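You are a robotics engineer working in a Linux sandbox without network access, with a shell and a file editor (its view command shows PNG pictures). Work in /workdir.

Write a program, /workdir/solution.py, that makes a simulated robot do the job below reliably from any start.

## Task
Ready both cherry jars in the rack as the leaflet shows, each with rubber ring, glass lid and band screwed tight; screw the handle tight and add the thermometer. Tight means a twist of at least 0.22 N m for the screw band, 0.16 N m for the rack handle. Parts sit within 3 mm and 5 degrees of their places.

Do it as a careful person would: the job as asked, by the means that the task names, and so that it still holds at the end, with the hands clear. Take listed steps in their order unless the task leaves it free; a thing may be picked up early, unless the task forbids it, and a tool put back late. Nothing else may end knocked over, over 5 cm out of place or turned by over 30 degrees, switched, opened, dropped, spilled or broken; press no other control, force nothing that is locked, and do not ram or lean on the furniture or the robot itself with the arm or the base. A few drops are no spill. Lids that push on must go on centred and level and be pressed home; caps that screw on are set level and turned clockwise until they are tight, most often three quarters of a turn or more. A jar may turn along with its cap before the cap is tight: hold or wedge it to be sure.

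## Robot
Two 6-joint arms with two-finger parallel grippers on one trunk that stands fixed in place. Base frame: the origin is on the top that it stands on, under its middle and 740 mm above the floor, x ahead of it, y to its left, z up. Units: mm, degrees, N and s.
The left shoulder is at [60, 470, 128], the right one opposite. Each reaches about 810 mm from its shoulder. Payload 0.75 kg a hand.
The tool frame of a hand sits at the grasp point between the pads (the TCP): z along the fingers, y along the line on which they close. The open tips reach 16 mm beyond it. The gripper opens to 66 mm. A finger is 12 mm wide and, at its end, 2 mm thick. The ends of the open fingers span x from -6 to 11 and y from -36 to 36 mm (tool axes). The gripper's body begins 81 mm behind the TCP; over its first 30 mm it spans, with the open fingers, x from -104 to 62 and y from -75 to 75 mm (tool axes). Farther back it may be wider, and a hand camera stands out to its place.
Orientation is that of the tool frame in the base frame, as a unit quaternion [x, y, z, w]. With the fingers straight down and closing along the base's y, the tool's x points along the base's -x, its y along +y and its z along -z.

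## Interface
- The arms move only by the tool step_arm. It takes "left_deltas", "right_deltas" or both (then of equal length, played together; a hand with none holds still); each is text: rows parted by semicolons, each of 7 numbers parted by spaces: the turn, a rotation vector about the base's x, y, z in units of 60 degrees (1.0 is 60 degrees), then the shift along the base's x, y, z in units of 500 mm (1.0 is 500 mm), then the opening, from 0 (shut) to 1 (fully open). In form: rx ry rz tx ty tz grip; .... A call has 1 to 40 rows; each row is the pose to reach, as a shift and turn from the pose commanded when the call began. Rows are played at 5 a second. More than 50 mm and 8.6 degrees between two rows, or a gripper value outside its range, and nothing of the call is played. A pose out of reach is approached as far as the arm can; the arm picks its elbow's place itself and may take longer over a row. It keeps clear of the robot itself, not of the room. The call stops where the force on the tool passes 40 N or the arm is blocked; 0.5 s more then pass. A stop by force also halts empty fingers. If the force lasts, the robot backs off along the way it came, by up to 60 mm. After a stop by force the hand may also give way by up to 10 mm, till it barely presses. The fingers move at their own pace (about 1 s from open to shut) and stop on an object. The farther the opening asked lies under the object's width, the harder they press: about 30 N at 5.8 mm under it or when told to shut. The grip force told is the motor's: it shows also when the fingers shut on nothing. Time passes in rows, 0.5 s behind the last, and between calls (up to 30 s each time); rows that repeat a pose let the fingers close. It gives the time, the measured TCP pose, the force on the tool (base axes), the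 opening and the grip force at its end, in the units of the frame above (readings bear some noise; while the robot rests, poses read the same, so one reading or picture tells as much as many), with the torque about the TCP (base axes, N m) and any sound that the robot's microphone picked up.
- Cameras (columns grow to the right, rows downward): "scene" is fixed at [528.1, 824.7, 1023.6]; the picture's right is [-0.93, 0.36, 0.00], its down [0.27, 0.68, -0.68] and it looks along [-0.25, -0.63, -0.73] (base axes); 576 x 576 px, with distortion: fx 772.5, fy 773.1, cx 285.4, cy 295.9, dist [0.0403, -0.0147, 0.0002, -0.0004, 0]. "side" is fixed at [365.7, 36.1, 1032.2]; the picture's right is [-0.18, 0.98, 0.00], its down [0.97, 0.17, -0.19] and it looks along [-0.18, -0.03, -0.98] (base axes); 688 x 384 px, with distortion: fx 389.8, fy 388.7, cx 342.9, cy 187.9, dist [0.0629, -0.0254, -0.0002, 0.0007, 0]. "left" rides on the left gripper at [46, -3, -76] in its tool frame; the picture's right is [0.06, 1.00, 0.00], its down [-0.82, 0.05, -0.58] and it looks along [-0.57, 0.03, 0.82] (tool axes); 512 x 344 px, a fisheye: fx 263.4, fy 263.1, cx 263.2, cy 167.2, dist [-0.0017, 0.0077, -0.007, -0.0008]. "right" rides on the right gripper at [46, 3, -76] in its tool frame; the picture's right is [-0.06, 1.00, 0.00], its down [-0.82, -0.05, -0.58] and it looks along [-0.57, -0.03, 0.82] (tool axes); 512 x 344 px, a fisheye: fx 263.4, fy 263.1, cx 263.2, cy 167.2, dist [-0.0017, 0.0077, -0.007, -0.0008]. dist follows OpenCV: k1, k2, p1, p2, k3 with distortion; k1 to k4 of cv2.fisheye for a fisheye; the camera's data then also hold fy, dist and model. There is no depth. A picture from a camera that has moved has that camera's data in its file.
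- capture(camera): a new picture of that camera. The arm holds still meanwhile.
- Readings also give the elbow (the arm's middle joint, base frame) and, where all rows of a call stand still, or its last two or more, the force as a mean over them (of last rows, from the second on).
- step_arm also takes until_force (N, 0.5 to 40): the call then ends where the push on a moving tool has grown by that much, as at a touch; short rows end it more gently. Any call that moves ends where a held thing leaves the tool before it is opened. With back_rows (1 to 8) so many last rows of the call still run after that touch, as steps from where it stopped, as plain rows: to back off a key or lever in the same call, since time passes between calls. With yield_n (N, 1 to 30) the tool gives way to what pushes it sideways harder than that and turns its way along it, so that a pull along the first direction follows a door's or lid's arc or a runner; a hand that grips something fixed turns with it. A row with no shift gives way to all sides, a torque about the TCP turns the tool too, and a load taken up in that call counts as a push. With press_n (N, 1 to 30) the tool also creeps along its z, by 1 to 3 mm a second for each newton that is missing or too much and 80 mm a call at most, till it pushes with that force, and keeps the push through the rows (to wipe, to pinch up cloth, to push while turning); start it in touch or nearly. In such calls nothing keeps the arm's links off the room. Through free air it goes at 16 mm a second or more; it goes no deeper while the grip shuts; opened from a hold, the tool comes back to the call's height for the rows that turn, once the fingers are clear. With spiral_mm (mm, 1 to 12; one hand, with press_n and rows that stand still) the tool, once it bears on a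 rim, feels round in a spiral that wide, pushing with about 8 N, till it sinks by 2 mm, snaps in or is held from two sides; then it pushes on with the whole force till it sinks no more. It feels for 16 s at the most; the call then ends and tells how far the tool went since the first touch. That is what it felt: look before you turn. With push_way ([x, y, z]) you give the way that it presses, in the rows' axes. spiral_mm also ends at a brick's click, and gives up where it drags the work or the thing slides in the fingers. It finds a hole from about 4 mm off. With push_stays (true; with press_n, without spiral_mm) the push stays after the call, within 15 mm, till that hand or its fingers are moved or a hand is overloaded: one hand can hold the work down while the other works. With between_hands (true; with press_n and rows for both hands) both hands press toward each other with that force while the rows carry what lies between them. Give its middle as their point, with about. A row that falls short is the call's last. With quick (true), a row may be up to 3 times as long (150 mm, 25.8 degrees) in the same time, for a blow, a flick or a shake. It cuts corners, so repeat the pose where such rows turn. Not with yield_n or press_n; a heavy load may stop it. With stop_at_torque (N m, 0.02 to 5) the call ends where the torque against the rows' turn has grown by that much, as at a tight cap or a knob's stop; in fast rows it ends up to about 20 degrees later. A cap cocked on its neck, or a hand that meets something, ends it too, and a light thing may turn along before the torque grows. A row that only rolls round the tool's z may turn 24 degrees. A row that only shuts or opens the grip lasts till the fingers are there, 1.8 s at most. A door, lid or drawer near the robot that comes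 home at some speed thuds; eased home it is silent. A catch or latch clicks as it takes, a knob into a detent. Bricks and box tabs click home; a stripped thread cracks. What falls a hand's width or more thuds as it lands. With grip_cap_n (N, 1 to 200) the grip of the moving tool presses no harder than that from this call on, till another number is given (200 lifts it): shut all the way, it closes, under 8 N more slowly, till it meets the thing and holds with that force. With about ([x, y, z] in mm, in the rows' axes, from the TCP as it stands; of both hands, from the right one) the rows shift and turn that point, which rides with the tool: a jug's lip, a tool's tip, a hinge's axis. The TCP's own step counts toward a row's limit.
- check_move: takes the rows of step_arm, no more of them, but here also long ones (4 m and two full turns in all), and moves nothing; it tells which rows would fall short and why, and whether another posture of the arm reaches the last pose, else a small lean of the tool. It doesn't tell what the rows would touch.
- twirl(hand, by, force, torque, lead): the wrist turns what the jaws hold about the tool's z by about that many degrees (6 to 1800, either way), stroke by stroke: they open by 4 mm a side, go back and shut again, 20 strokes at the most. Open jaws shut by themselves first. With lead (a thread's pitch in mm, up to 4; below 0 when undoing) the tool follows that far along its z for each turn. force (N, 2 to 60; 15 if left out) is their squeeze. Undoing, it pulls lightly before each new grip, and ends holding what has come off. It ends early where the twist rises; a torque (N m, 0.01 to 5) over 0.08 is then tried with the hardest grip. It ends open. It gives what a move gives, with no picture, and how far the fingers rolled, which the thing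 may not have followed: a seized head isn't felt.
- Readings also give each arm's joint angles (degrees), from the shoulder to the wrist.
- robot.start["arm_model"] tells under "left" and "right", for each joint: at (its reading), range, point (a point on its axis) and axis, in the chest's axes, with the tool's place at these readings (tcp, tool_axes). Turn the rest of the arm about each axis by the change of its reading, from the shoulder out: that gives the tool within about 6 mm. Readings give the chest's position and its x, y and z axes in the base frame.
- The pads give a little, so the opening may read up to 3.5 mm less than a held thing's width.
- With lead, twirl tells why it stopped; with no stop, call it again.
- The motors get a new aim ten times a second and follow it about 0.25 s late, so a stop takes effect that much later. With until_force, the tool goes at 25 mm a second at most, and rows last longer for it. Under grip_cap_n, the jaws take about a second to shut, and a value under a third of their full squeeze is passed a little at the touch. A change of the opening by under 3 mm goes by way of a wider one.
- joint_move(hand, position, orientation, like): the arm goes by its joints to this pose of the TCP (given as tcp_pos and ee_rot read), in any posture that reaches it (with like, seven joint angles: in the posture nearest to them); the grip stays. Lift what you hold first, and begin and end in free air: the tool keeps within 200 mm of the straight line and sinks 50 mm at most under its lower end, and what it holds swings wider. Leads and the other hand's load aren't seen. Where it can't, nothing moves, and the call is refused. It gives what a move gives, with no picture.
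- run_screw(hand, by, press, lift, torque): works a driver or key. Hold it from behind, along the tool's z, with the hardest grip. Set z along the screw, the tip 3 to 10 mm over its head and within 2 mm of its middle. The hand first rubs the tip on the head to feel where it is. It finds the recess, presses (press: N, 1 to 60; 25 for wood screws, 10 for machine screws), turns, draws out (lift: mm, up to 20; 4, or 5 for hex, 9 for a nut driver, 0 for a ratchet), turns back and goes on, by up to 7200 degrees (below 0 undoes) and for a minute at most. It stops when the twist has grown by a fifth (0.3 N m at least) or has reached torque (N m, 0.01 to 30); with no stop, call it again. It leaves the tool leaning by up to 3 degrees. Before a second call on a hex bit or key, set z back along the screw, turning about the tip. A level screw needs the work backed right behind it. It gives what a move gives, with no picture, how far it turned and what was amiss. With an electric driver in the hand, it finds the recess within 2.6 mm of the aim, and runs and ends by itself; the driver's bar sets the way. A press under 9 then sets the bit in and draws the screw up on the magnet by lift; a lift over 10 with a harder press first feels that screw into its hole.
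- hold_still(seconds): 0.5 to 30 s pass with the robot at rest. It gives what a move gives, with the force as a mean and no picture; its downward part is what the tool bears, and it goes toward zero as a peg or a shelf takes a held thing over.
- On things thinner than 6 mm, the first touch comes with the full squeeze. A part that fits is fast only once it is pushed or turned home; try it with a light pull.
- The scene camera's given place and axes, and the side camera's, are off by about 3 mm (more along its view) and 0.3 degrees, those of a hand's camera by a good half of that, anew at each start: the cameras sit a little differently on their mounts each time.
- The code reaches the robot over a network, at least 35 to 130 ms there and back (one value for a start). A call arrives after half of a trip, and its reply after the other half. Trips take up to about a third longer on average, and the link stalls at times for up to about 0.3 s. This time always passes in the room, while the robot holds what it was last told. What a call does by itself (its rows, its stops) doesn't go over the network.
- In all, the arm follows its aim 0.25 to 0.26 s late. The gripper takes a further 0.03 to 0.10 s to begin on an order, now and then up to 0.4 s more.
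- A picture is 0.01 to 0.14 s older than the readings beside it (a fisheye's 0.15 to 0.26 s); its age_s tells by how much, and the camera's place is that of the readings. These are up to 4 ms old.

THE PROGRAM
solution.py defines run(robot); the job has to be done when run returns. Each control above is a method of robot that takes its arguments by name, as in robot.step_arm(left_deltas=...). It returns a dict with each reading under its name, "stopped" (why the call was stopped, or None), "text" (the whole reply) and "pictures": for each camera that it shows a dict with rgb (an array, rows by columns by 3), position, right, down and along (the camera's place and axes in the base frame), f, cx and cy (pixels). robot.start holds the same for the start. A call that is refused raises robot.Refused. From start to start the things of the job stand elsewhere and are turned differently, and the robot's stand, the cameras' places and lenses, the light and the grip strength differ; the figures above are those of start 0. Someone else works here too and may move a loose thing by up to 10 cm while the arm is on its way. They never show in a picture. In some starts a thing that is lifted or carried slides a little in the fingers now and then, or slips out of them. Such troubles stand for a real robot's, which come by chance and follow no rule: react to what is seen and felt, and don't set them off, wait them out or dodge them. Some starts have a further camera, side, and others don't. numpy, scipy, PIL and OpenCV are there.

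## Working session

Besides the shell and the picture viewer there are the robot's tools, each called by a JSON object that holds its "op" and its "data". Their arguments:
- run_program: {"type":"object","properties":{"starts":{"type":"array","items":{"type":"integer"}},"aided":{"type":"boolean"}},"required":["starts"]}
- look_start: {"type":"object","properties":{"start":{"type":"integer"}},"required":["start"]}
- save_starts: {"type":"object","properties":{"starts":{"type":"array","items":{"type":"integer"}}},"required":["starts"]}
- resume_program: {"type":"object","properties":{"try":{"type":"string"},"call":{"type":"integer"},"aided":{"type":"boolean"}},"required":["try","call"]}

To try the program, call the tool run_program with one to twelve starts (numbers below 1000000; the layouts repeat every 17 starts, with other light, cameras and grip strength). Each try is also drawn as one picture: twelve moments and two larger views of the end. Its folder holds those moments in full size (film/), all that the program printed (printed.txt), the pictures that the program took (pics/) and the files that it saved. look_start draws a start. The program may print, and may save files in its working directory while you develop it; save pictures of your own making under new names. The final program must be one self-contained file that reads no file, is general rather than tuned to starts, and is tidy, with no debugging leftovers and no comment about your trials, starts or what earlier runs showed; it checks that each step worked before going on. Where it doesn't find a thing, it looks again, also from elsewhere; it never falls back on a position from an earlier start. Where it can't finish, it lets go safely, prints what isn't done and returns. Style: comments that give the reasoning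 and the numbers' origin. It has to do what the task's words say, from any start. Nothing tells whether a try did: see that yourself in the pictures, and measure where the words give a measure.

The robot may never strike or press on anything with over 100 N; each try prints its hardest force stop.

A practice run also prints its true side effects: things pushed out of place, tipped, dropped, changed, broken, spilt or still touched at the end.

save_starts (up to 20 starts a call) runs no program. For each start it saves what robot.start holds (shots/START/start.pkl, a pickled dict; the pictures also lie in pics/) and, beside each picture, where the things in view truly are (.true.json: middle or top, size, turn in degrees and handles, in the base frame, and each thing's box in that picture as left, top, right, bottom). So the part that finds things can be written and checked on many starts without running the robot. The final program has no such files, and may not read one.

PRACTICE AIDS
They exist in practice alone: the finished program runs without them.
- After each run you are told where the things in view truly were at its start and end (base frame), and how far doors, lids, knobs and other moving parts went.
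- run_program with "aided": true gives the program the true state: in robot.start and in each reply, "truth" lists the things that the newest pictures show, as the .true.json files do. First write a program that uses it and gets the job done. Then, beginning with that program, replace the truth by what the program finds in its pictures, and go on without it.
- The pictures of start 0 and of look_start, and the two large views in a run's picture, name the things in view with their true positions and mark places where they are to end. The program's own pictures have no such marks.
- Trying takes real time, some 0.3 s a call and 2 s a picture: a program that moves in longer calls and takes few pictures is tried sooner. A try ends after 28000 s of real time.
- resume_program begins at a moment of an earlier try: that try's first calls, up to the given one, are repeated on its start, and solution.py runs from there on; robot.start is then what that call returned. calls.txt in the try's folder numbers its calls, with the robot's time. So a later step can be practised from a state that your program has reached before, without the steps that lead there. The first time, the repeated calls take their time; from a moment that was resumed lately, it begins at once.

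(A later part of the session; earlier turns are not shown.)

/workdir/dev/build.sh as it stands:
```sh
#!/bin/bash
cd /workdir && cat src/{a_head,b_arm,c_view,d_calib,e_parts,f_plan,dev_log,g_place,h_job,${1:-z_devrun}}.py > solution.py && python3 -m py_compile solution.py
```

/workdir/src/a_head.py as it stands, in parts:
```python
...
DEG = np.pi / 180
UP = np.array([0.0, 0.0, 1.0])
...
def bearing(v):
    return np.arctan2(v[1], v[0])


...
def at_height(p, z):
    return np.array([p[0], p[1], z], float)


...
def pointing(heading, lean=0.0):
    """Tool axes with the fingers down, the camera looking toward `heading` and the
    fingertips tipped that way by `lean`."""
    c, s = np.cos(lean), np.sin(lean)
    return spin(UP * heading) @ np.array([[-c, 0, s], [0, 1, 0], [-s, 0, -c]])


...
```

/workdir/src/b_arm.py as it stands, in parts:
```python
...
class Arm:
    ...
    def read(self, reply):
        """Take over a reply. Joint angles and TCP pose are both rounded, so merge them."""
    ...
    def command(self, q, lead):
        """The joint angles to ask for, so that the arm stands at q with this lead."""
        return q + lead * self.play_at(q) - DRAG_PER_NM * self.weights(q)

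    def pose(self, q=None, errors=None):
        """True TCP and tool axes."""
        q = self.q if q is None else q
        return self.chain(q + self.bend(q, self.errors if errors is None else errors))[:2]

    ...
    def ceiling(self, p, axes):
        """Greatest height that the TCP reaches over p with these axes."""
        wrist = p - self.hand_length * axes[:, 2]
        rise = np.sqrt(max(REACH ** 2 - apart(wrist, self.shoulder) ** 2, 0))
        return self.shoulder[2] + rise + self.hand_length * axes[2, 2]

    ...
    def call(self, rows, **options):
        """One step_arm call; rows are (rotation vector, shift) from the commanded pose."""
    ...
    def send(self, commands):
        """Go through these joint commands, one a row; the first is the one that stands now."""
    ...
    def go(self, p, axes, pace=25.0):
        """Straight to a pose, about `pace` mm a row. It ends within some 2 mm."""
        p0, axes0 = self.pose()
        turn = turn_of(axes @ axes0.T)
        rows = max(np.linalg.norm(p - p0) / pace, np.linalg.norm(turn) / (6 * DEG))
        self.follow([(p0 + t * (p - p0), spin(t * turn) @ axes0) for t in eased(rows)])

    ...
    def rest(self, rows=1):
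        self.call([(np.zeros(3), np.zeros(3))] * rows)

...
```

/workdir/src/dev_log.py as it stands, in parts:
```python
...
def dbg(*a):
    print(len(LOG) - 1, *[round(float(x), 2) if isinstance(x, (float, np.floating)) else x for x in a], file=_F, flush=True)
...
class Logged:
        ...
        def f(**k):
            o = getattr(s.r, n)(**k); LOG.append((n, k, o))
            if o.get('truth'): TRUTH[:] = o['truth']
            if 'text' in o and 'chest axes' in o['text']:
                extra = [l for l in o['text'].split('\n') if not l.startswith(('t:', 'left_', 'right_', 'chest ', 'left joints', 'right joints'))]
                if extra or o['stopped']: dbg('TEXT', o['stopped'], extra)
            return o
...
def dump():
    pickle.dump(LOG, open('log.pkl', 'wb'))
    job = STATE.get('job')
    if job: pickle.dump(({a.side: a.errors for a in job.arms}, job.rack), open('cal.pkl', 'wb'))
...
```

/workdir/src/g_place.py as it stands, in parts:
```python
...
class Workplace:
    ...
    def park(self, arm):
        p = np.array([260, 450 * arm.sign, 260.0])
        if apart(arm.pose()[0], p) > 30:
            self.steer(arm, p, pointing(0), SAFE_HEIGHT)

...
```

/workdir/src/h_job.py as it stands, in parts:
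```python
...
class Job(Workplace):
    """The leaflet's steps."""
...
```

```bash
cd /workdir && python3 dev/jt.py 016_start2 right 192 250
```

```text
192  2 dcmd  0.00 -0.00  0.00 -0.05 -0.00 | dq  0.00  0.03 -0.03  0.01 -0.02 | e  0.45 -0.35 -1.76 -1.45  1.14 | tau -0.69 -0.39 -0.26 -0.23 -0.01
193  2 dcmd  0.00 -0.00  0.00 -0.05 -0.00 | dq  0.00  0.01  0.00 -0.00  0.02 | e  0.45 -0.36 -1.76 -1.50  1.13 | tau -0.09 -0.18  0.00 -0.06  0.19
194  2 dcmd  0.00 -0.00  0.00 -0.05 -0.00 | dq -0.01  0.01  0.02  0.00 -0.10 | e  0.46 -0.36 -1.77 -1.55  1.22 | tau  0.52 -1.49 -1.21  0.18 -0.51
195  2 dcmd -0.00  0.16 -0.02  0.00  0.01 | dq -0.00 -0.04  0.12 -0.00 -0.20 | e  0.46 -0.17 -1.91 -1.55  1.43 | tau -0.10 -1.98 -2.20 -0.03 -1.39
196  2 dcmd -0.00  0.16 -0.02  0.00  0.01 | dq -0.02 -0.01  0.61 -0.01 -0.39 | e  0.48  0.00 -2.54 -1.54  1.83 | tau -0.01 -0.45  0.32  0.03  0.70
197  2 dcmd -0.00  0.16 -0.02  0.00  0.01 | dq  0.02  0.10 -0.69  0.00  0.61 | e  0.47  0.06 -1.87 -1.54  1.23 | tau -0.26  1.11  2.72 -0.14  2.61
198  2 dcmd -0.00  0.17 -0.03  0.00  0.01 | dq  0.00  0.01 -0.01  0.00 -0.01 | e  0.47  0.22 -1.89 -1.54  1.26 | tau -0.10  0.41  1.38 -0.05  1.46
199  2 dcmd -0.00  0.17 -0.03  0.00  0.02 | dq -0.03 -0.05  0.88 -0.22 -0.68 | e  0.50  0.44 -2.80 -1.32  1.96 | tau -0.35  0.28  0.53 -0.06  0.41
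200  2 dcmd -0.00  0.16 -0.03  0.00  0.01 | dq  0.01  0.45 -0.91 -0.01  0.74 | e  0.49  0.16 -1.91 -1.30  1.23 | tau  0.01  1.69  3.27 -0.07  2.89
201  2 dcmd -0.00  0.17 -0.03  0.00  0.01 | dq  0.01  0.22 -0.42  0.02  0.31 | e  0.48  0.10 -1.52 -1.33  0.93 | tau  0.09  0.91  2.15 -0.00  2.07
202  2 dcmd -0.00  0.17 -0.03  0.00  0.02 | dq  0.01 -0.03  0.06  0.01 -0.26 | e  0.47  0.30 -1.61 -1.33  1.21 | tau  0.42 -0.55 -0.19  0.09  0.17
203  2 dcmd -0.00  0.17 -0.04  0.00  0.02 | dq -0.01  0.01  0.92  0.02 -0.60 | e  0.48  0.46 -2.57 -1.35  1.82 | tau  0.27 -1.97 -1.67  0.03 -0.76
204  2 dcmd -0.00  0.17 -0.03  0.00  0.01 | dq  0.00  0.68 -1.23 -0.14  0.98 | e  0.48 -0.05 -1.37 -1.21  0.85 | tau -0.21  0.06  1.13  0.00  1.35
205  2 dcmd -0.00  0.17 -0.03  0.00  0.02 | dq  0.01  0.00  0.52 -0.02 -0.59 | e  0.47  0.11 -1.91 -1.19  1.46 | tau  0.12 -2.07 -1.92 -0.00 -1.00
206  2 dcmd -0.00  0.17 -0.03  0.00  0.01 | dq -0.00 -0.01  0.09  0.05 -0.10 | e  0.47  0.28 -2.04 -1.24  1.57 | tau  0.17 -1.72 -1.24  0.04 -0.38
207  2 dcmd -0.00  0.17 -0.03  0.00  0.02 | dq -0.01  0.30 -0.32  0.18  0.37 | e  0.48  0.15 -1.75 -1.41  1.21 | tau  0.13  1.20  2.68  0.01  2.51
208  2 dcmd -0.00  0.17 -0.03  0.00  0.02 | dq -0.00  0.00  0.04  0.00 -0.05 | e  0.48  0.31 -1.82 -1.41  1.28 | tau -0.25 -0.51  0.48 -0.11  0.98
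209  2 dcmd -0.00  0.17 -0.04  0.00  0.02 | dq  0.03  0.54 -0.34 -0.19  0.44 | e  0.45 -0.06 -1.52 -1.23  0.86 | tau -0.29  0.23  1.46 -0.09  1.67
210  2 dcmd -0.00  0.17 -0.03  0.00  0.01 | dq  0.01  0.03 -0.01 -0.01 -0.18 | e  0.44  0.08 -1.54 -1.21  1.06 | tau  0.38 -0.55  0.38  0.09  0.87
211  2 dcmd -0.00  0.17 -0.03  0.00  0.02 | dq -0.02 -0.07  0.73  0.10 -0.58 | e  0.46  0.32 -2.31 -1.30  1.65 | tau -0.30 -2.00 -1.91 -0.16 -1.03
212  2 dcmd -0.00  0.17 -0.03  0.00  0.01 | dq  0.02  0.19 -0.10  0.08  0.31 | e  0.45  0.29 -2.24 -1.38  1.35 | tau  0.16  1.48  3.12  0.02  2.85
213  2 dcmd -0.00  0.17 -0.03  0.00  0.01 | dq -0.02  0.38 -0.46 -0.01  0.04 | e  0.47  0.08 -1.81 -1.37  1.32 | tau -0.24  2.43  3.71 -0.13  3.00
214  2 dcmd -0.00  0.17 -0.03  0.00  0.01 | dq  0.03 -0.02  0.55  0.01 -0.44 | e  0.43  0.27 -2.39 -1.38  1.78 | tau  0.25 -2.11 -2.06  0.04 -1.17
215  2 dcmd -0.00  0.17 -0.03  0.00  0.01 | dq -0.03  0.73 -1.24 -0.10  0.95 | e  0.46 -0.29 -1.18 -1.28  0.85 | tau -0.63 -1.28 -0.92 -0.23 -0.29
216  2 dcmd -0.00  0.17 -0.03  0.00  0.01 | dq  0.01  0.02  0.13  0.01 -0.28 | e  0.45 -0.15 -1.34 -1.28  1.14 | tau  0.78 -1.39 -0.83  0.21 -0.09
217  2 dcmd -0.00  0.17 -0.03  0.00  0.01 | dq -0.00 -0.03  0.50  0.02 -0.38 | e  0.45  0.05 -1.87 -1.30  1.54 | tau  0.08 -0.85 -0.39 -0.00  0.09
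218  2 dcmd -0.00  0.17 -0.03  0.00  0.01 | dq -0.01  0.34 -0.72  0.16  0.75 | e  0.46 -0.12 -1.18 -1.46  0.80 | tau  0.06 -1.09 -0.74 -0.05 -0.19
219  2 dcmd  0.00 -0.17  0.03 -0.00 -0.02 | dq -0.01  0.02  0.01 -0.00 -0.00 | e  0.47 -0.31 -1.16 -1.46  0.78 | tau -0.40 -0.38  0.14 -0.16  0.40
220  2 dcmd  0.00 -0.17  0.03 -0.00 -0.01 | dq -0.02 -0.03  0.40  0.02 -0.28 | e  0.49 -0.44 -1.53 -1.48  1.05 | tau -0.10 -1.66 -1.79  0.03 -1.14
221  2 dcmd  0.00 -0.16  0.02 -0.00 -0.01 | dq  0.03  0.04  0.37 -0.06 -0.44 | e  0.46 -0.64 -1.87 -1.42  1.47 | tau  0.59  0.02 -0.09  0.27 -0.15
222  2 dcmd  0.00 -0.16  0.01 -0.00 -0.01 | dq -0.00  0.00 -0.04 -0.01  0.24 | e  0.46 -0.80 -1.82 -1.41  1.23 | tau -0.04  1.11  1.77  0.01  1.42
223  2 dcmd  0.00 -0.15  0.01 -0.00 -0.00 | dq -0.01  0.05 -0.31  0.01  0.43 | e  0.47 -1.01 -1.50 -1.43  0.80 | tau  0.29  2.27  2.79  0.09  2.00
224  2 dcmd  0.00 -0.15  0.01 -0.00 -0.00 | dq  0.00  0.00 -0.70 -0.03  0.50 | e  0.47 -1.16 -0.79 -1.40  0.29 | tau  0.32  0.31  0.68  0.17  0.67
225  2 dcmd  0.00 -0.16  0.01 -0.00 -0.01 | dq  0.02 -0.08  1.18 -0.17 -1.14 | e  0.45 -1.24 -1.97 -1.22  1.43 | tau  0.26 -1.86 -2.79  0.04 -2.22
226  2 dcmd  0.00 -0.15 -0.01 -0.00  0.00 | dq -0.02  0.01 -0.18 -0.01  0.32 | e  0.47 -1.39 -1.79 -1.22  1.10 | tau  0.67  2.45  2.33  0.18  1.28
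227  2 dcmd  0.00 -0.15 -0.01 -0.00  0.00 | dq  0.02  0.07 -1.01  0.00  0.72 | e  0.45 -1.61 -0.78 -1.22  0.39 | tau -0.27  1.55  2.15 -0.12  1.64
228  2 dcmd  0.00 -0.15  0.00 -0.00 -0.00 | dq  0.00 -0.08  0.71 -0.01 -0.81 | e  0.45 -1.68 -1.50 -1.22  1.20 | tau -0.30 -0.75 -1.65 -0.13 -1.52
229  2 dcmd  0.00 -0.14 -0.01 -0.00  0.01 | dq -0.00  0.00 -0.12  0.01  0.29 | e  0.46 -1.83 -1.39 -1.23  0.92 | tau -0.11  2.69  2.37  0.01  1.21
230  2 dcmd  0.00 -0.14 -0.01 -0.00  0.01 | dq  0.01 -0.01 -0.68 -0.02  0.52 | e  0.44 -1.97 -0.73 -1.21  0.41 | tau -0.14  2.52  2.32 -0.01  1.25
231  2 dcmd  0.00 -0.15 -0.01 -0.00  0.00 | dq -0.01 -0.02 -0.01  0.03 -0.01 | e  0.45 -2.09 -0.72 -1.24  0.42 | tau  0.01 -0.09 -0.77  0.05 -0.90
232  2 dcmd  0.00 -0.14 -0.01 -0.00  0.01 | dq  0.01 -0.16  1.32  0.09 -1.10 | e  0.44 -2.07 -2.04 -1.34  1.52 | tau -0.21 -1.66 -3.77 -0.13 -3.54
233  2 dcmd  0.00 -0.14 -0.03 -0.00  0.01 | dq -0.02 -0.10  0.10  0.07 -0.11 | e  0.46 -2.11 -2.17 -1.41  1.64 | tau  0.12  0.44 -1.66 -0.02 -2.31
234  2 dcmd  0.00 -0.13 -0.03 -0.00  0.01 | dq  0.00  0.08 -0.73  0.00  0.67 | e  0.46 -2.32 -1.48 -1.41  0.98 | tau -0.33  2.39  1.53 -0.14  0.36
235  2 dcmd  0.00 -0.14 -0.03 -0.00  0.01 | dq  0.01 -0.03 -0.37  0.00  0.36 | e  0.45 -2.43 -1.13 -1.41  0.63 | tau  0.02  2.34  1.59 -0.02  0.43
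236  2 dcmd  0.00 -0.14 -0.02 -0.00  0.01 | dq -0.01 -0.33  0.59 -0.01 -0.74 | e  0.47 -2.23 -1.75 -1.40  1.39 | tau -0.34 -1.67 -3.80 -0.11 -3.59
237  2 dcmd  0.00 -0.14 -0.03 -0.00  0.01 | dq  0.00 -0.06  0.07  0.01 -0.11 | e  0.47 -2.31 -1.85 -1.41  1.51 | tau -0.19  0.90 -0.59 -0.07 -1.33
238  2 dcmd  0.00 -0.13 -0.03 -0.00  0.02 | dq -0.00  0.04 -0.99 -0.02  0.88 | e  0.47 -2.48 -0.89 -1.39  0.65 | tau  0.24  2.20  1.57  0.07  0.54
239  2 dcmd  0.00 -0.14 -0.02 -0.00  0.01 | dq  0.02 -0.00 -0.60  0.01  0.41 | e  0.45 -2.62 -0.31 -1.40  0.25 | tau -0.09  1.60  1.39 -0.04  0.68
240  2 dcmd  0.00 -0.14 -0.02 -0.00  0.01 | dq -0.01 -0.01 -0.10 -0.16 -0.10 | e  0.46 -2.75 -0.23 -1.24  0.36 | tau  0.09  0.66 -0.60  0.08 -1.21
241  2 dcmd -0.00  0.28  0.04  0.00 -0.02 | dq  0.01 -0.12  0.93 -0.01 -0.74 | e  0.45 -2.35 -1.11 -1.23  1.09 | tau  0.33 -1.16 -3.31  0.15 -3.35
242  2 dcmd -0.00  0.28  0.05  0.00 -0.02 | dq  0.02 -0.05  0.28 -0.00 -0.06 | e  0.43 -2.02 -1.35 -1.22  1.12 | tau -0.04 -0.21 -1.81 -0.04 -2.14
243  2 dcmd -0.00  0.28  0.04  0.00 -0.02 | dq -0.01 -0.05  0.29 -0.00 -0.27 | e  0.44 -1.69 -1.61 -1.22  1.38 | tau -0.18 -0.56 -1.71 -0.05 -1.70
244  2 dcmd -0.00  0.29  0.03  0.00 -0.01 | dq -0.01  0.01 -0.19  0.00  0.41 | e  0.45 -1.42 -1.39 -1.22  0.96 | tau  0.39  0.49  0.29  0.07  0.08
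245  2 dcmd -0.00  0.30  0.00  0.00 -0.00 | dq  0.01 -0.06  0.32  0.01 -0.40 | e  0.43 -1.06 -1.71 -1.23  1.35 | tau -0.52 -1.16 -2.25 -0.21 -1.98
246  2 dcmd -0.00  0.30 -0.01  0.00  0.00 | dq  0.01  0.00  0.49  0.27 -0.29 | e  0.42 -0.75 -2.21 -1.50  1.65 | tau  0.14  0.60  0.82  0.00  0.57
247  2 dcmd -0.00  0.30 -0.01  0.00  0.00 | dq -0.02  0.03 -0.72  0.00  0.61 | e  0.44 -0.48 -1.49 -1.50  1.05 | tau -0.13  0.37  1.18 -0.01  1.25
248  2 dcmd -0.00  0.32 -0.04  0.00  0.02 | dq -0.00 -0.04  0.34  0.01 -0.57 | e  0.44 -0.12 -1.88 -1.50  1.64 | tau -0.19 -1.42 -1.81 -0.04 -1.28
249  2 dcmd -0.00  0.33 -0.05  0.00  0.02 | dq  0.01  0.04 -0.13 -0.37  0.37 | e  0.43  0.17 -1.80 -1.13  1.29 | tau -0.28 -0.02  0.83 -0.07  1.08
250  2 dcmd -0.00  0.34 -0.07  0.00  0.03 | dq  0.01  0.80 -0.82  0.19  0.39 | e  0.42 -0.29 -1.05 -1.32  0.93 | tau  0.61  1.90  3.42  0.12  3.01
```

```bash
cd /workdir && cat > src/x8.py <<'E'


def run(robot):
    robot = Logged(robot)
    job = Job(robot)
    arm, other = job.arms[1], job.arms[0]
    job.park(other)
    rk = [t for t in robot.start['truth'] if t['name'] == 'boiler rack'][0]['centre']
    Z = np.zeros(3)
    for name, p, lean in (('far', np.array([rk[0], 120, 125.]), 12),):
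        axes = pointing(bearing(p - arm.shoulder), lean * DEG)
        p[2] = min(p[2], arm.ceiling(p, axes))
        top = at_height(p, min(240, arm.ceiling(p, axes)))
        arm.go(top, axes); arm.go(p, axes, 10); arm.rest(3)
        p0, q0 = arm.pose()[0], arm.q
        def block(tag, f, n=12):
            out = []
            for k in range(n):
                f(k); out.append(np.r_[arm.pose()[0] - p0, (arm.q - q0) / DEG, arm.force])
            out = np.array(out)
            dbg('==', tag)
            for nm, c in (('x', 0), ('y', 1), ('z', 2), ('q2', 4), ('q3', 5), ('q5', 7), ('Fy', 10), ('Fz', 11)): dbg('   ', nm, out[:, c])
        block('rest', lambda k: arm.rest(2))
        block('tiny .01 2 rows', lambda k: arm.call([(Z, UP * .01 * (-1) ** k)] * 2))
        block('tiny .3 1 row', lambda k: arm.call([(Z, UP * .3 * (-1) ** k)]))
        block('tiny .3 + 4 still', lambda k: arm.call([(Z, UP * .3 * (-1) ** k)] * 5))
        block('1.5 1 row', lambda k: arm.call([(Z, UP * 1.5 * (-1) ** k)]))
        block('1.5 + 4 still', lambda k: arm.call([(Z, UP * 1.5 * (-1) ** k)] * 5))
        block('1.5 until', lambda k: arm.call([(Z, UP * 1.5 * (-1) ** k)], until_force=40))
        block('turn .1', lambda k: arm.call([(np.array([.1 * DEG, 0, 0]) * (-1) ** k, Z)]))
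        block('rest', lambda k: arm.rest(2))
        quat = [float(v) for v in Rotation.from_matrix(axes).as_quat()]
        def jm(d):
            arm.read(robot.joint_move(hand=arm.side, position=[float(v) for v in p + d], orientation=quat))
        block('joint_move same', lambda k: jm(Z), 8)
        block('joint_move 1.5', lambda k: jm(UP * 1.5 * (k % 2)))
        block('joint_move down', lambda k: jm(-UP * 1.0 * k), 24)
        block('step down 1', lambda k: arm.call([(Z, -UP * 1.0)]), 16)
    dump()
E
dev/build.sh x8
```

```text
(no output)
```

{"op": "run_program", "data": {"starts": [2], "aided": true}}

```text
start 2: the program ran to its end; ended at 172 s after 172 calls; force stops 0; side effects: none; picture: runs/017_start2/film.png
truly, at the start (base frame, mm): boiler rack middle [186.0, -18.0, 22.0], turned 91.0 degrees; open jar of cherries middle [92.0, -213.0, 53.0], turned 92.0 degrees; rubber ring middle [280.0, -291.0, 18.0], turned 71.0 degrees; glass lid middle [324.0, 61.0, 6.0], turned 115.0 degrees; open jar of cherries middle [181.0, -301.0, 53.0], turned 117.0 degrees; rubber ring middle [306.0, -215.0, 18.0], turned 71.0 degrees; glass lid middle [343.0, 183.0, 6.0], turned 65.0 degrees; bottling thermometer middle [61.0, 310.0, 82.0], turned 72.0 degrees; screw band middle [158.0, 179.0, 14.0], turned 86.0 degrees; screw band middle [242.0, 204.0, 14.0], turned 119.0 degrees; rack handle middle [37.0, 234.0, 88.0], turned 72.0 degrees; ring board middle [293.0, -253.0, 8.0], turned 71.0 degrees; handle holder middle [49.0, 272.0, 20.0], turned 72.0 degrees
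truly, at the end (base frame, mm): boiler rack middle [186.0, -18.0, 22.0], turned 91.0 degrees; open jar of cherries middle [92.0, -213.0, 53.0], turned 92.0 degrees; rubber ring middle [280.0, -291.0, 18.0], turned 71.0 degrees; glass lid middle [324.0, 61.0, 6.0], turned 115.0 degrees; open jar of cherries middle [181.0, -301.0, 53.0], turned 117.0 degrees; rubber ring middle [306.0, -215.0, 18.0], turned 71.0 degrees; glass lid middle [343.0, 183.0, 6.0], turned 65.0 degrees; bottling thermometer middle [61.0, 310.0, 82.0], turned 72.0 degrees; screw band middle [158.0, 179.0, 14.0], turned 86.0 degrees; screw band middle [242.0, 204.0, 14.0], turned 119.0 degrees; rack handle middle [37.0, 234.0, 88.0], turned 72.0 degrees; handle holder middle [49.0, 272.0, 20.0], turned 72.0 degrees; leaflet middle [-174.0, -33.0, 133.0], turned 88.0 degrees; ring board middle [293.0, -253.0, 8.0], turned 71.0 degrees
```

```bash
cd /workdir && cut -c1-220 runs/017_start2/dev.txt | grep -v TEXT
```

```text
16 == rest
16     x [-0.1  -0.38 -0.48 -0.58 -0.59 -0.69 -0.7  -0.77 -0.78 -0.87 -0.79 -0.93]
16     y [-0.03 -0.01 -0.17 -0.13  0.01 -0.02 -0.08  0.1   0.07  0.07  0.01  0.05]
16     z [0.23 0.23 0.55 0.75 1.22 1.45 1.71 1.9  2.14 2.42 2.6  2.87]
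16     q2 [-0.04 -0.04 -0.12 -0.14 -0.16 -0.2  -0.25 -0.28 -0.31 -0.33 -0.35 -0.39]
16     q3 [0.03 0.03 0.12 0.12 0.09 0.11 0.16 0.18 0.21 0.2  0.2  0.23]
16     q5 [-0.01  0.   -0.02 -0.02 -0.03 -0.04 -0.06 -0.12 -0.13 -0.12 -0.11 -0.13]
16     Fy [16.8 13.6 13.  12.9 12.8 11.8 11.8 10.2 10.4  9.9  9.5  9. ]
16     Fz [2.1 2.2 1.5 0.9 1.4 1.7 0.1 0.7 0.1 0.7 0.6 0.5]
28 == tiny .01 2 rows
28     x [-0.93 -0.92 -1.02 -1.03 -1.13 -1.13 -1.11 -1.02 -1.02 -1.02 -1.13 -1.13]
28     y [ 0.05 -0.08 -0.11 -0.16 -0.09 -0.09 -0.06  0.    0.    0.    0.04  0.04]
28     z [3.15 3.34 3.57 3.84 4.3  4.49 4.85 4.76 5.04 5.23 5.93 6.12]
28     q2 [-0.42 -0.44 -0.48 -0.53 -0.56 -0.58 -0.63 -0.61 -0.63 -0.65 -0.72 -0.73]
28     q3 [0.22 0.24 0.26 0.31 0.29 0.29 0.31 0.3  0.29 0.29 0.29 0.28]
28     q5 [-0.12 -0.1  -0.1  -0.12 -0.12 -0.11 -0.14 -0.16 -0.15 -0.14 -0.15 -0.14]
28     Fy [8.1 8.2 8.6 7.7 7.  7.1 7.  6.3 7.4 6.7 6.8 6.7]
28     Fz [ 0.1  0.6  0.6  0.4  0.2 -0.6 -0.5 -0.5 -0.2 -0.2  0.3  0.6]
40 == tiny .3 1 row
40     x [-1.13 -1.22 -1.29 -1.27 -1.28 -1.29 -1.3  -1.29 -1.29 -1.28 -1.27 -1.27]
40     y [ 0.04 -0.02  0.02  0.09  0.03 -0.11 -0.15 -0.22 -0.28 -0.34 -0.27 -0.37]
40     z [6.31 6.59 6.7  6.84 6.92 5.82 5.87 5.96 5.94 6.03 6.11 6.25]
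40     q2 [-0.75 -0.78 -0.79 -0.83 -0.86 -0.86 -0.88 -0.89 -0.92 -0.93 -0.95 -0.99]
40     q3 [0.28 0.28 0.28 0.34 0.4  0.58 0.61 0.62 0.68 0.68 0.71 0.75]
40     q5 [-0.14 -0.12 -0.12 -0.19 -0.22 -0.34 -0.35 -0.34 -0.37 -0.36 -0.4  -0.4 ]
40     Fy [ 6.2  5.3  5.6 13.  12.6 15.1 14.4 13.3 12.8 11.2 11.5 10.7]
40     Fz [-0.3  0.  -0.5  2.4  1.2  2.7  3.1  2.1  2.4  1.   1.9  1.7]
52 == tiny .3 + 4 still
52     x [-1.27 -1.26 -1.26 -1.18 -1.18 -1.29 -1.29 -1.29 -1.18 -1.16 -1.19 -1.29]
52     y [-0.5  -0.53 -0.57 -0.63 -0.63 -0.49 -0.56 -0.56 -0.67 -0.63 -0.63 -0.68]
52     z [6.42 6.63 6.96 7.03 7.31 7.84 8.03 8.31 8.43 8.73 9.12 9.24]
52     q2 [-1.04 -1.06 -1.1  -1.14 -1.16 -1.21 -1.23 -1.25 -1.3  -1.33 -1.34 -1.42]
52     q3 [0.81 0.81 0.83 0.89 0.88 0.88 0.88 0.87 0.95 0.94 0.89 1.02]
52     q5 [-0.42 -0.41 -0.42 -0.45 -0.44 -0.47 -0.45 -0.45 -0.48 -0.49 -0.44 -0.53]
52     Fy [ 9.6  8.9  8.8  8.   7.   6.8  6.4  5.7  5.3  5.5 -0.5  9.8]
52     Fz [ 1.5  0.3  0.3  0.1  0.9  0.7  0.9  0.3 -1.4  0.8 -0.9  1.9]
64 == 1.5 1 row
64     x [-1.3  -1.3  -1.3  -1.31 -1.21 -1.21 -1.22 -1.11 -1.22 -1.13 -0.86 -0.86]
64     y [-1.08 -1.06 -1.16 -0.9  -0.69 -0.62 -0.67 -0.68 -0.96 -0.75 -1.   -0.83]
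64     z [ 9.28  9.43 10.15 10.73 12.25 12.44 12.33 12.31 12.33 12.61 12.85 13.33]
64     q2 [-1.38 -1.44 -1.41 -1.41 -1.4  -1.41 -1.43 -1.45 -1.4  -1.46 -1.42 -1.45]
64     q3 [0.93 1.01 0.82 0.72 0.42 0.41 0.47 0.51 0.4  0.47 0.35 0.32]
64     q5 [-0.34 -0.42 -0.22 -0.21 -0.03 -0.03 -0.07 -0.11  0.07 -0.05  0.11  0.09]
64     Fy [ 2.5 11.6 -5.6 -7.  -8.   5.9 10.9 10.4 -8.   6.1 -7.9  3.4]
64     Fz [-0.4  1.9 -3.4 -3.5 -3.3  2.1  2.5  2.3 -3.1  1.9 -3.5  1.9]
76 == 1.5 + 4 still
76     x [-0.79 -0.68 -0.68 -0.67 -0.67 -0.77 -0.86 -0.87 -0.97 -0.95 -1.1  -1.2 ]
76     y [-0.57 -0.39 -0.47 -0.54 -0.54 -0.66 -0.65 -0.71 -0.7  -0.74 -0.65 -0.77]
76     z [13.61 14.04 13.96 13.77 13.77 13.75 13.75 13.74 13.74 13.77 13.77 13.75]
76     q2 [-1.45 -1.44 -1.51 -1.5  -1.5  -1.53 -1.53 -1.56 -1.56 -1.6  -1.6  -1.63]
76     q3 [0.27 0.19 0.32 0.34 0.34 0.41 0.41 0.47 0.47 0.54 0.53 0.6 ]
76     q5 [ 0.05  0.05 -0.03 -0.03 -0.03 -0.04 -0.04 -0.07 -0.07 -0.12 -0.13 -0.15]
76     Fy [-1.8 -7.3  9.9  8.8  1.7  6.5  2.2  6.   1.6  7.   2.   6.5]
76     Fz [-2.  -2.2  2.2  2.1  0.6  2.3  0.2  2.4  0.6  0.8 -0.5  1.2]
88 == 1.5 until
88     x [-1.19 -1.29 -1.3  -1.19 -1.19 -1.3  -1.21 -1.2  -1.2  -1.21 -1.21 -1.21]
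88     y [-0.71 -0.78 -1.09 -1.02 -1.1  -1.1  -0.92 -0.86 -0.79 -0.57 -0.57 -0.56]
88     z [13.77 11.93 12.76 12.93 13.25 13.73 14.03 14.25 14.35 14.42 14.42 14.2 ]
88     q2 [-1.61 -1.62 -1.61 -1.63 -1.62 -1.64 -1.62 -1.64 -1.64 -1.65 -1.65 -1.67]
88     q3 [0.54 0.92 0.71 0.74 0.65 0.59 0.51 0.5  0.49 0.5  0.5  0.6 ]
88     q5 [-0.12 -0.41 -0.15 -0.19 -0.09 -0.04 -0.03 -0.04 -0.05 -0.12 -0.12 -0.21]
88     Fy [  2.1  10.5  -9.3   3.9  -9.   -2.4 -10.   -8.7  -2.5   7.5  -1.6  10. ]
88     Fz [ 0.3  2.7 -3.5  1.4 -2.5 -1.2 -3.  -3.4 -1.8  3.2 -0.7  2.9]
100 == turn .1
100     x [-1.2  -1.2  -1.17 -1.15 -1.06 -1.06 -1.05 -0.96 -0.96 -0.96 -0.97 -0.97]
100     y [-0.62 -0.62 -0.84 -0.63 -0.64 -0.45 -0.32 -0.27 -0.27 -0.27 -0.39 -0.39]
100     z [14.02 13.92 13.84 13.92 14.11 14.41 14.72 14.84 15.02 15.02 14.91 14.82]
100     q2 [-1.66 -1.66 -1.7  -1.66 -1.67 -1.65 -1.67 -1.65 -1.66 -1.66 -1.69 -1.68]
100     q3 [0.61 0.62 0.71 0.62 0.61 0.52 0.51 0.45 0.44 0.44 0.51 0.51]
100     q5 [-0.2  -0.2  -0.23 -0.2  -0.2  -0.19 -0.21 -0.18 -0.17 -0.17 -0.2  -0.2 ]
100     Fy [  9.1   9.    7.3  -6.5  -6.1 -10.7  -9.6  -8.6  -5.5   6.9   6.9   7.2]
100     Fz [ 2.5  2.7  2.7 -2.4 -2.  -4.5 -3.7 -3.5 -1.8  2.3  2.1  2. ]
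112 == rest
112     x [-0.96 -0.97 -0.89 -0.88 -0.88 -0.88 -0.88 -0.86 -0.88 -1.07 -1.07 -1.07]
112     y [-0.46 -0.49 -0.63 -0.69 -0.69 -0.69 -0.69 -0.69 -0.74 -0.67 -0.67 -0.67]
112     z [14.72 14.68 14.53 14.44 14.44 14.34 14.34 14.33 14.31 14.12 14.12 14.12]
112     q2 [-1.68 -1.69 -1.71 -1.71 -1.71 -1.7  -1.7  -1.72 -1.75 -1.73 -1.73 -1.73]
112     q3 [0.52 0.56 0.61 0.63 0.63 0.63 0.63 0.67 0.73 0.73 0.73 0.73]
112     q5 [-0.19 -0.21 -0.22 -0.21 -0.21 -0.21 -0.21 -0.25 -0.28 -0.29 -0.29 -0.29]
112     Fy [5.1 5.6 4.5 4.1 3.8 3.8 3.1 2.7 2.2 2.1 2.9 2.5]
112     Fz [1.9 1.8 0.5 2.  1.8 0.8 1.3 1.  0.4 0.6 0.8 0.9]
120 == joint_move same
120     x [-0.98 -0.89 -0.79 -0.79 -0.7  -0.1  -0.1   0.31]
120     y [-0.66 -0.74 -0.82 -0.85 -0.92 -1.53 -1.6  -1.74]
120     z [-4.08 -4.45 -4.64 -5.   -5.19 -7.08 -7.46 -7.57]
120     q2 [-0.03 -0.    0.01  0.06  0.07  0.15  0.18  0.18]
120     q3 [0.79 0.8  0.82 0.79 0.81 0.98 1.   1.  ]
120     q5 [-0.44 -0.44 -0.44 -0.42 -0.41 -0.44 -0.44 -0.43]
120     Fy [-2.9 -2.4 -2.2 -4.  -5.3  4.2  5.  -2.7]
120     Fz [1.3 1.  1.  0.4 1.2 3.4 2.5 0.9]
132 == joint_move 1.5
132     x [0.42 0.42 0.52 0.53 0.61 0.61 0.71 0.7  0.71 0.8  0.8  0.62]
132     y [-1.95 -2.35 -2.   -1.94 -2.01 -2.22 -2.02 -2.13 -2.19 -2.2  -2.2  -2.06]
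132     z [-7.76 -7.47 -7.49 -7.66 -7.79 -7.87 -7.88 -8.01 -8.1  -8.19 -8.29 -8.47]
132     q2 [0.18 0.26 0.22 0.26 0.27 0.28 0.28 0.32 0.32 0.33 0.34 0.36]
132     q3 [1.03 0.82 0.91 0.86 0.86 0.85 0.86 0.81 0.82 0.82 0.83 0.82]
132     q5 [-0.4  -0.11 -0.29 -0.27 -0.25 -0.18 -0.26 -0.19 -0.18 -0.18 -0.19 -0.21]
132     Fy [ -3.2 -14.4   0.6  -7.9  -3.4 -12.    1.3 -12.7  -2.   -7.3  -1.8  -6.1]
132     Fz [ 0.7 -2.4  1.6 -1.2  0.  -2.8  2.3 -2.1  0.5 -0.2  1.2  0.1]
156 == joint_move down
156     x [0.71 0.88 0.81 0.82 0.93 1.02 0.89 0.9  1.18 1.19 0.78 0.77 0.78 0.91 1.12 0.93 1.31 1.11 1.11 1.13 1.21 1.33 1.44 1.12]
156     y [-2.07 -1.31 -2.28 -2.13 -1.99 -2.   -2.65 -2.51 -1.82 -1.68 -2.41 -1.96 -2.03 -2.24 -1.98 -1.9  -2.04 -2.58 -2.28 -2.1  -2.04 -2.19 -2.13 -3.2 ]
156     z [ -8.66  -8.58 -12.28 -12.56 -13.27 -13.55 -17.6  -17.8  -17.86 -18.06 -21.98 -21.98 -22.17 -23.38 -24.19 -25.29 -25.92 -29.21 -29.3  -29.5  -30.5  -31.51 -31.72 -36.15]
156     q2 [0.38 0.36 0.37 0.35 0.36 0.38 0.32 0.33 0.37 0.38 0.35 0.36 0.37 0.35 0.36 0.36 0.32 0.33 0.34 0.33 0.33 0.32 0.32 0.28]
156     q3 [0.82 0.86 1.52 1.61 1.74 1.74 2.6  2.63 2.59 2.61 3.39 3.38 3.39 3.66 3.82 4.01 4.22 4.8  4.81 4.89 5.07 5.29 5.32 6.2 ]
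156     q5 [-0.22 -0.47 -0.8  -0.92 -1.09 -1.1  -1.71 -1.77 -1.96 -2.02 -2.53 -2.65 -2.64 -2.86 -3.1  -3.3  -3.47 -3.9  -3.99 -4.12 -4.33 -4.51 -4.57 -5.15]
156     Fy [-1.1  3.8  6.1  4.7  5.1  3.   6.9  2.3  3.9  3.9  7.3  5.4  4.6  6.2  5.5  5.6  6.4  2.7  6.1  4.9  7.1  6.1  4.1  8.1]
156     Fz [1.6 3.4 2.  2.  3.  2.4 1.5 1.9 1.9 2.5 2.2 2.4 1.7 2.8 1.9 2.5 1.5 1.7 2.4 2.8 2.3 2.6 2.  1.8]
172 == step down 1
172     x [1.11 0.93 0.92 0.93 1.11 0.83 0.83 0.83 0.94 0.91 0.83 0.83 1.01 1.01 0.92 1.02]
172     y [-3.17 -2.77 -2.91 -2.58 -2.32 -3.65 -3.66 -3.66 -3.13 -3.31 -3.38 -3.39 -3.14 -3.21 -3.21 -2.81]
172     z [-36.38 -37.95 -38.25 -38.47 -38.75 -42.97 -43.15 -43.15 -43.25 -44.56 -46.46 -46.65 -47.57 -47.88 -47.98 -47.96]
172     q2 [0.32 0.3  0.29 0.3  0.3  0.27 0.29 0.29 0.3  0.29 0.27 0.29 0.29 0.27 0.27 0.28]
172     q3 [6.18 6.53 6.6  6.65 6.71 7.53 7.53 7.53 7.55 7.81 8.21 8.21 8.4  8.51 8.51 8.5 ]
172     q5 [-5.14 -5.61 -5.65 -5.79 -5.94 -6.41 -6.41 -6.41 -6.6  -6.82 -7.23 -7.24 -7.53 -7.61 -7.61 -7.73]
172     Fy [-3.4  6.7  6.9  6.7  5.6  7.7 -1.3  1.4  5.2  6.9  6.8 -3.7  5.9  4.  -1.2  0. ]
172     Fz [ 0.5  2.   2.   2.3  2.8  2.1 -0.5  0.8  0.8  2.   1.4  0.6  2.3  2.3  0.7  1.7]
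```

```bash
cd /workdir && cat > src/x9.py <<'E'


def run(robot):
    robot = Logged(robot)
    job = Job(robot)
    arm, other = job.arms[1], job.arms[0]
    job.park(other)
    rk = [t for t in robot.start['truth'] if t['name'] == 'boiler rack'][0]['centre']
    for name, p, lean in (('mid', np.array([rk[0], rk[1] - 60, 135.]), 0), ('far', np.array([rk[0], 120, 125.]), 12)):
        axes = pointing(bearing(p - arm.shoulder), lean * DEG)
        p[2] = min(p[2], arm.ceiling(p, axes))
        top = at_height(p, min(240, arm.ceiling(p, axes)))
        for wig in (1.5, 6):
            arm.go(p - [0, 40, 0], axes); arm.go(p, axes, 10); arm.rest(3)
            dbg('=====', name, wig, arm.pose()[0], arm.q / DEG, arm.lead)
            for joint, size, count in ((4, .05, 16), (4, -.05, 20), (3, .05, 14), (1, .2, 20)):
                out = []; p0, q0 = arm.pose()[0], arm.q
                for k in range(count):
                    c = arm.command(arm.q, np.zeros(6)); step = np.zeros(6); step[joint] = size * DEG
                    w = np.zeros(6); w[5] = wig * DEG
                    arm.send([c, c + step + w, c + step])
                    out.append(np.r_[arm.pose()[0] - p0, (arm.q - q0) / DEG, arm.force])
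                out = np.array(out); dbg('==', joint, size)
                for nm, c in (('x', 0), ('y', 1), ('z', 2), ('Fy', 10), ('Fz', 11)): dbg('   ', nm, out[:, c].round(1))
    dump()
E
dev/build.sh x9
```

```text
(no output)
```

{"op": "run_program", "data": {"starts": [2], "aided": true}}

```text
start 2: the program ran to its end; ended at 310 s after 293 calls; force stops 0; side effects: none; picture: runs/018_start2/film.png
truly, at the start (base frame, mm): boiler rack middle [186.0, -18.0, 22.0], turned 91.0 degrees; open jar of cherries middle [92.0, -213.0, 53.0], turned 92.0 degrees; rubber ring middle [280.0, -291.0, 18.0], turned 71.0 degrees; glass lid middle [324.0, 61.0, 6.0], turned 115.0 degrees; open jar of cherries middle [181.0, -301.0, 53.0], turned 117.0 degrees; rubber ring middle [306.0, -215.0, 18.0], turned 71.0 degrees; glass lid middle [343.0, 183.0, 6.0], turned 65.0 degrees; bottling thermometer middle [61.0, 310.0, 82.0], turned 72.0 degrees; screw band middle [158.0, 179.0, 14.0], turned 86.0 degrees; screw band middle [242.0, 204.0, 14.0], turned 119.0 degrees; rack handle middle [37.0, 234.0, 88.0], turned 72.0 degrees; ring board middle [293.0, -253.0, 8.0], turned 71.0 degrees; handle holder middle [49.0, 272.0, 20.0], turned 72.0 degrees
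truly, at the end (base frame, mm): boiler rack middle [186.0, -18.0, 22.0], turned 91.0 degrees; open jar of cherries middle [92.0, -213.0, 53.0], turned 92.0 degrees; rubber ring middle [280.0, -291.0, 18.0], turned 71.0 degrees; glass lid middle [324.0, 61.0, 6.0], turned 115.0 degrees; open jar of cherries middle [181.0, -301.0, 53.0], turned 117.0 degrees; rubber ring middle [306.0, -215.0, 18.0], turned 71.0 degrees; glass lid middle [343.0, 183.0, 6.0], turned 65.0 degrees; bottling thermometer middle [61.0, 310.0, 82.0], turned 72.0 degrees; screw band middle [158.0, 179.0, 14.0], turned 86.0 degrees; screw band middle [242.0, 204.0, 14.0], turned 119.0 degrees; rack handle middle [37.0, 234.0, 88.0], turned 72.0 degrees; handle holder middle [49.0, 272.0, 20.0], turned 72.0 degrees; leaflet middle [-174.0, -33.0, 133.0], turned 88.0 degrees; ring board middle [293.0, -253.0, 8.0], turned 71.0 degrees
```

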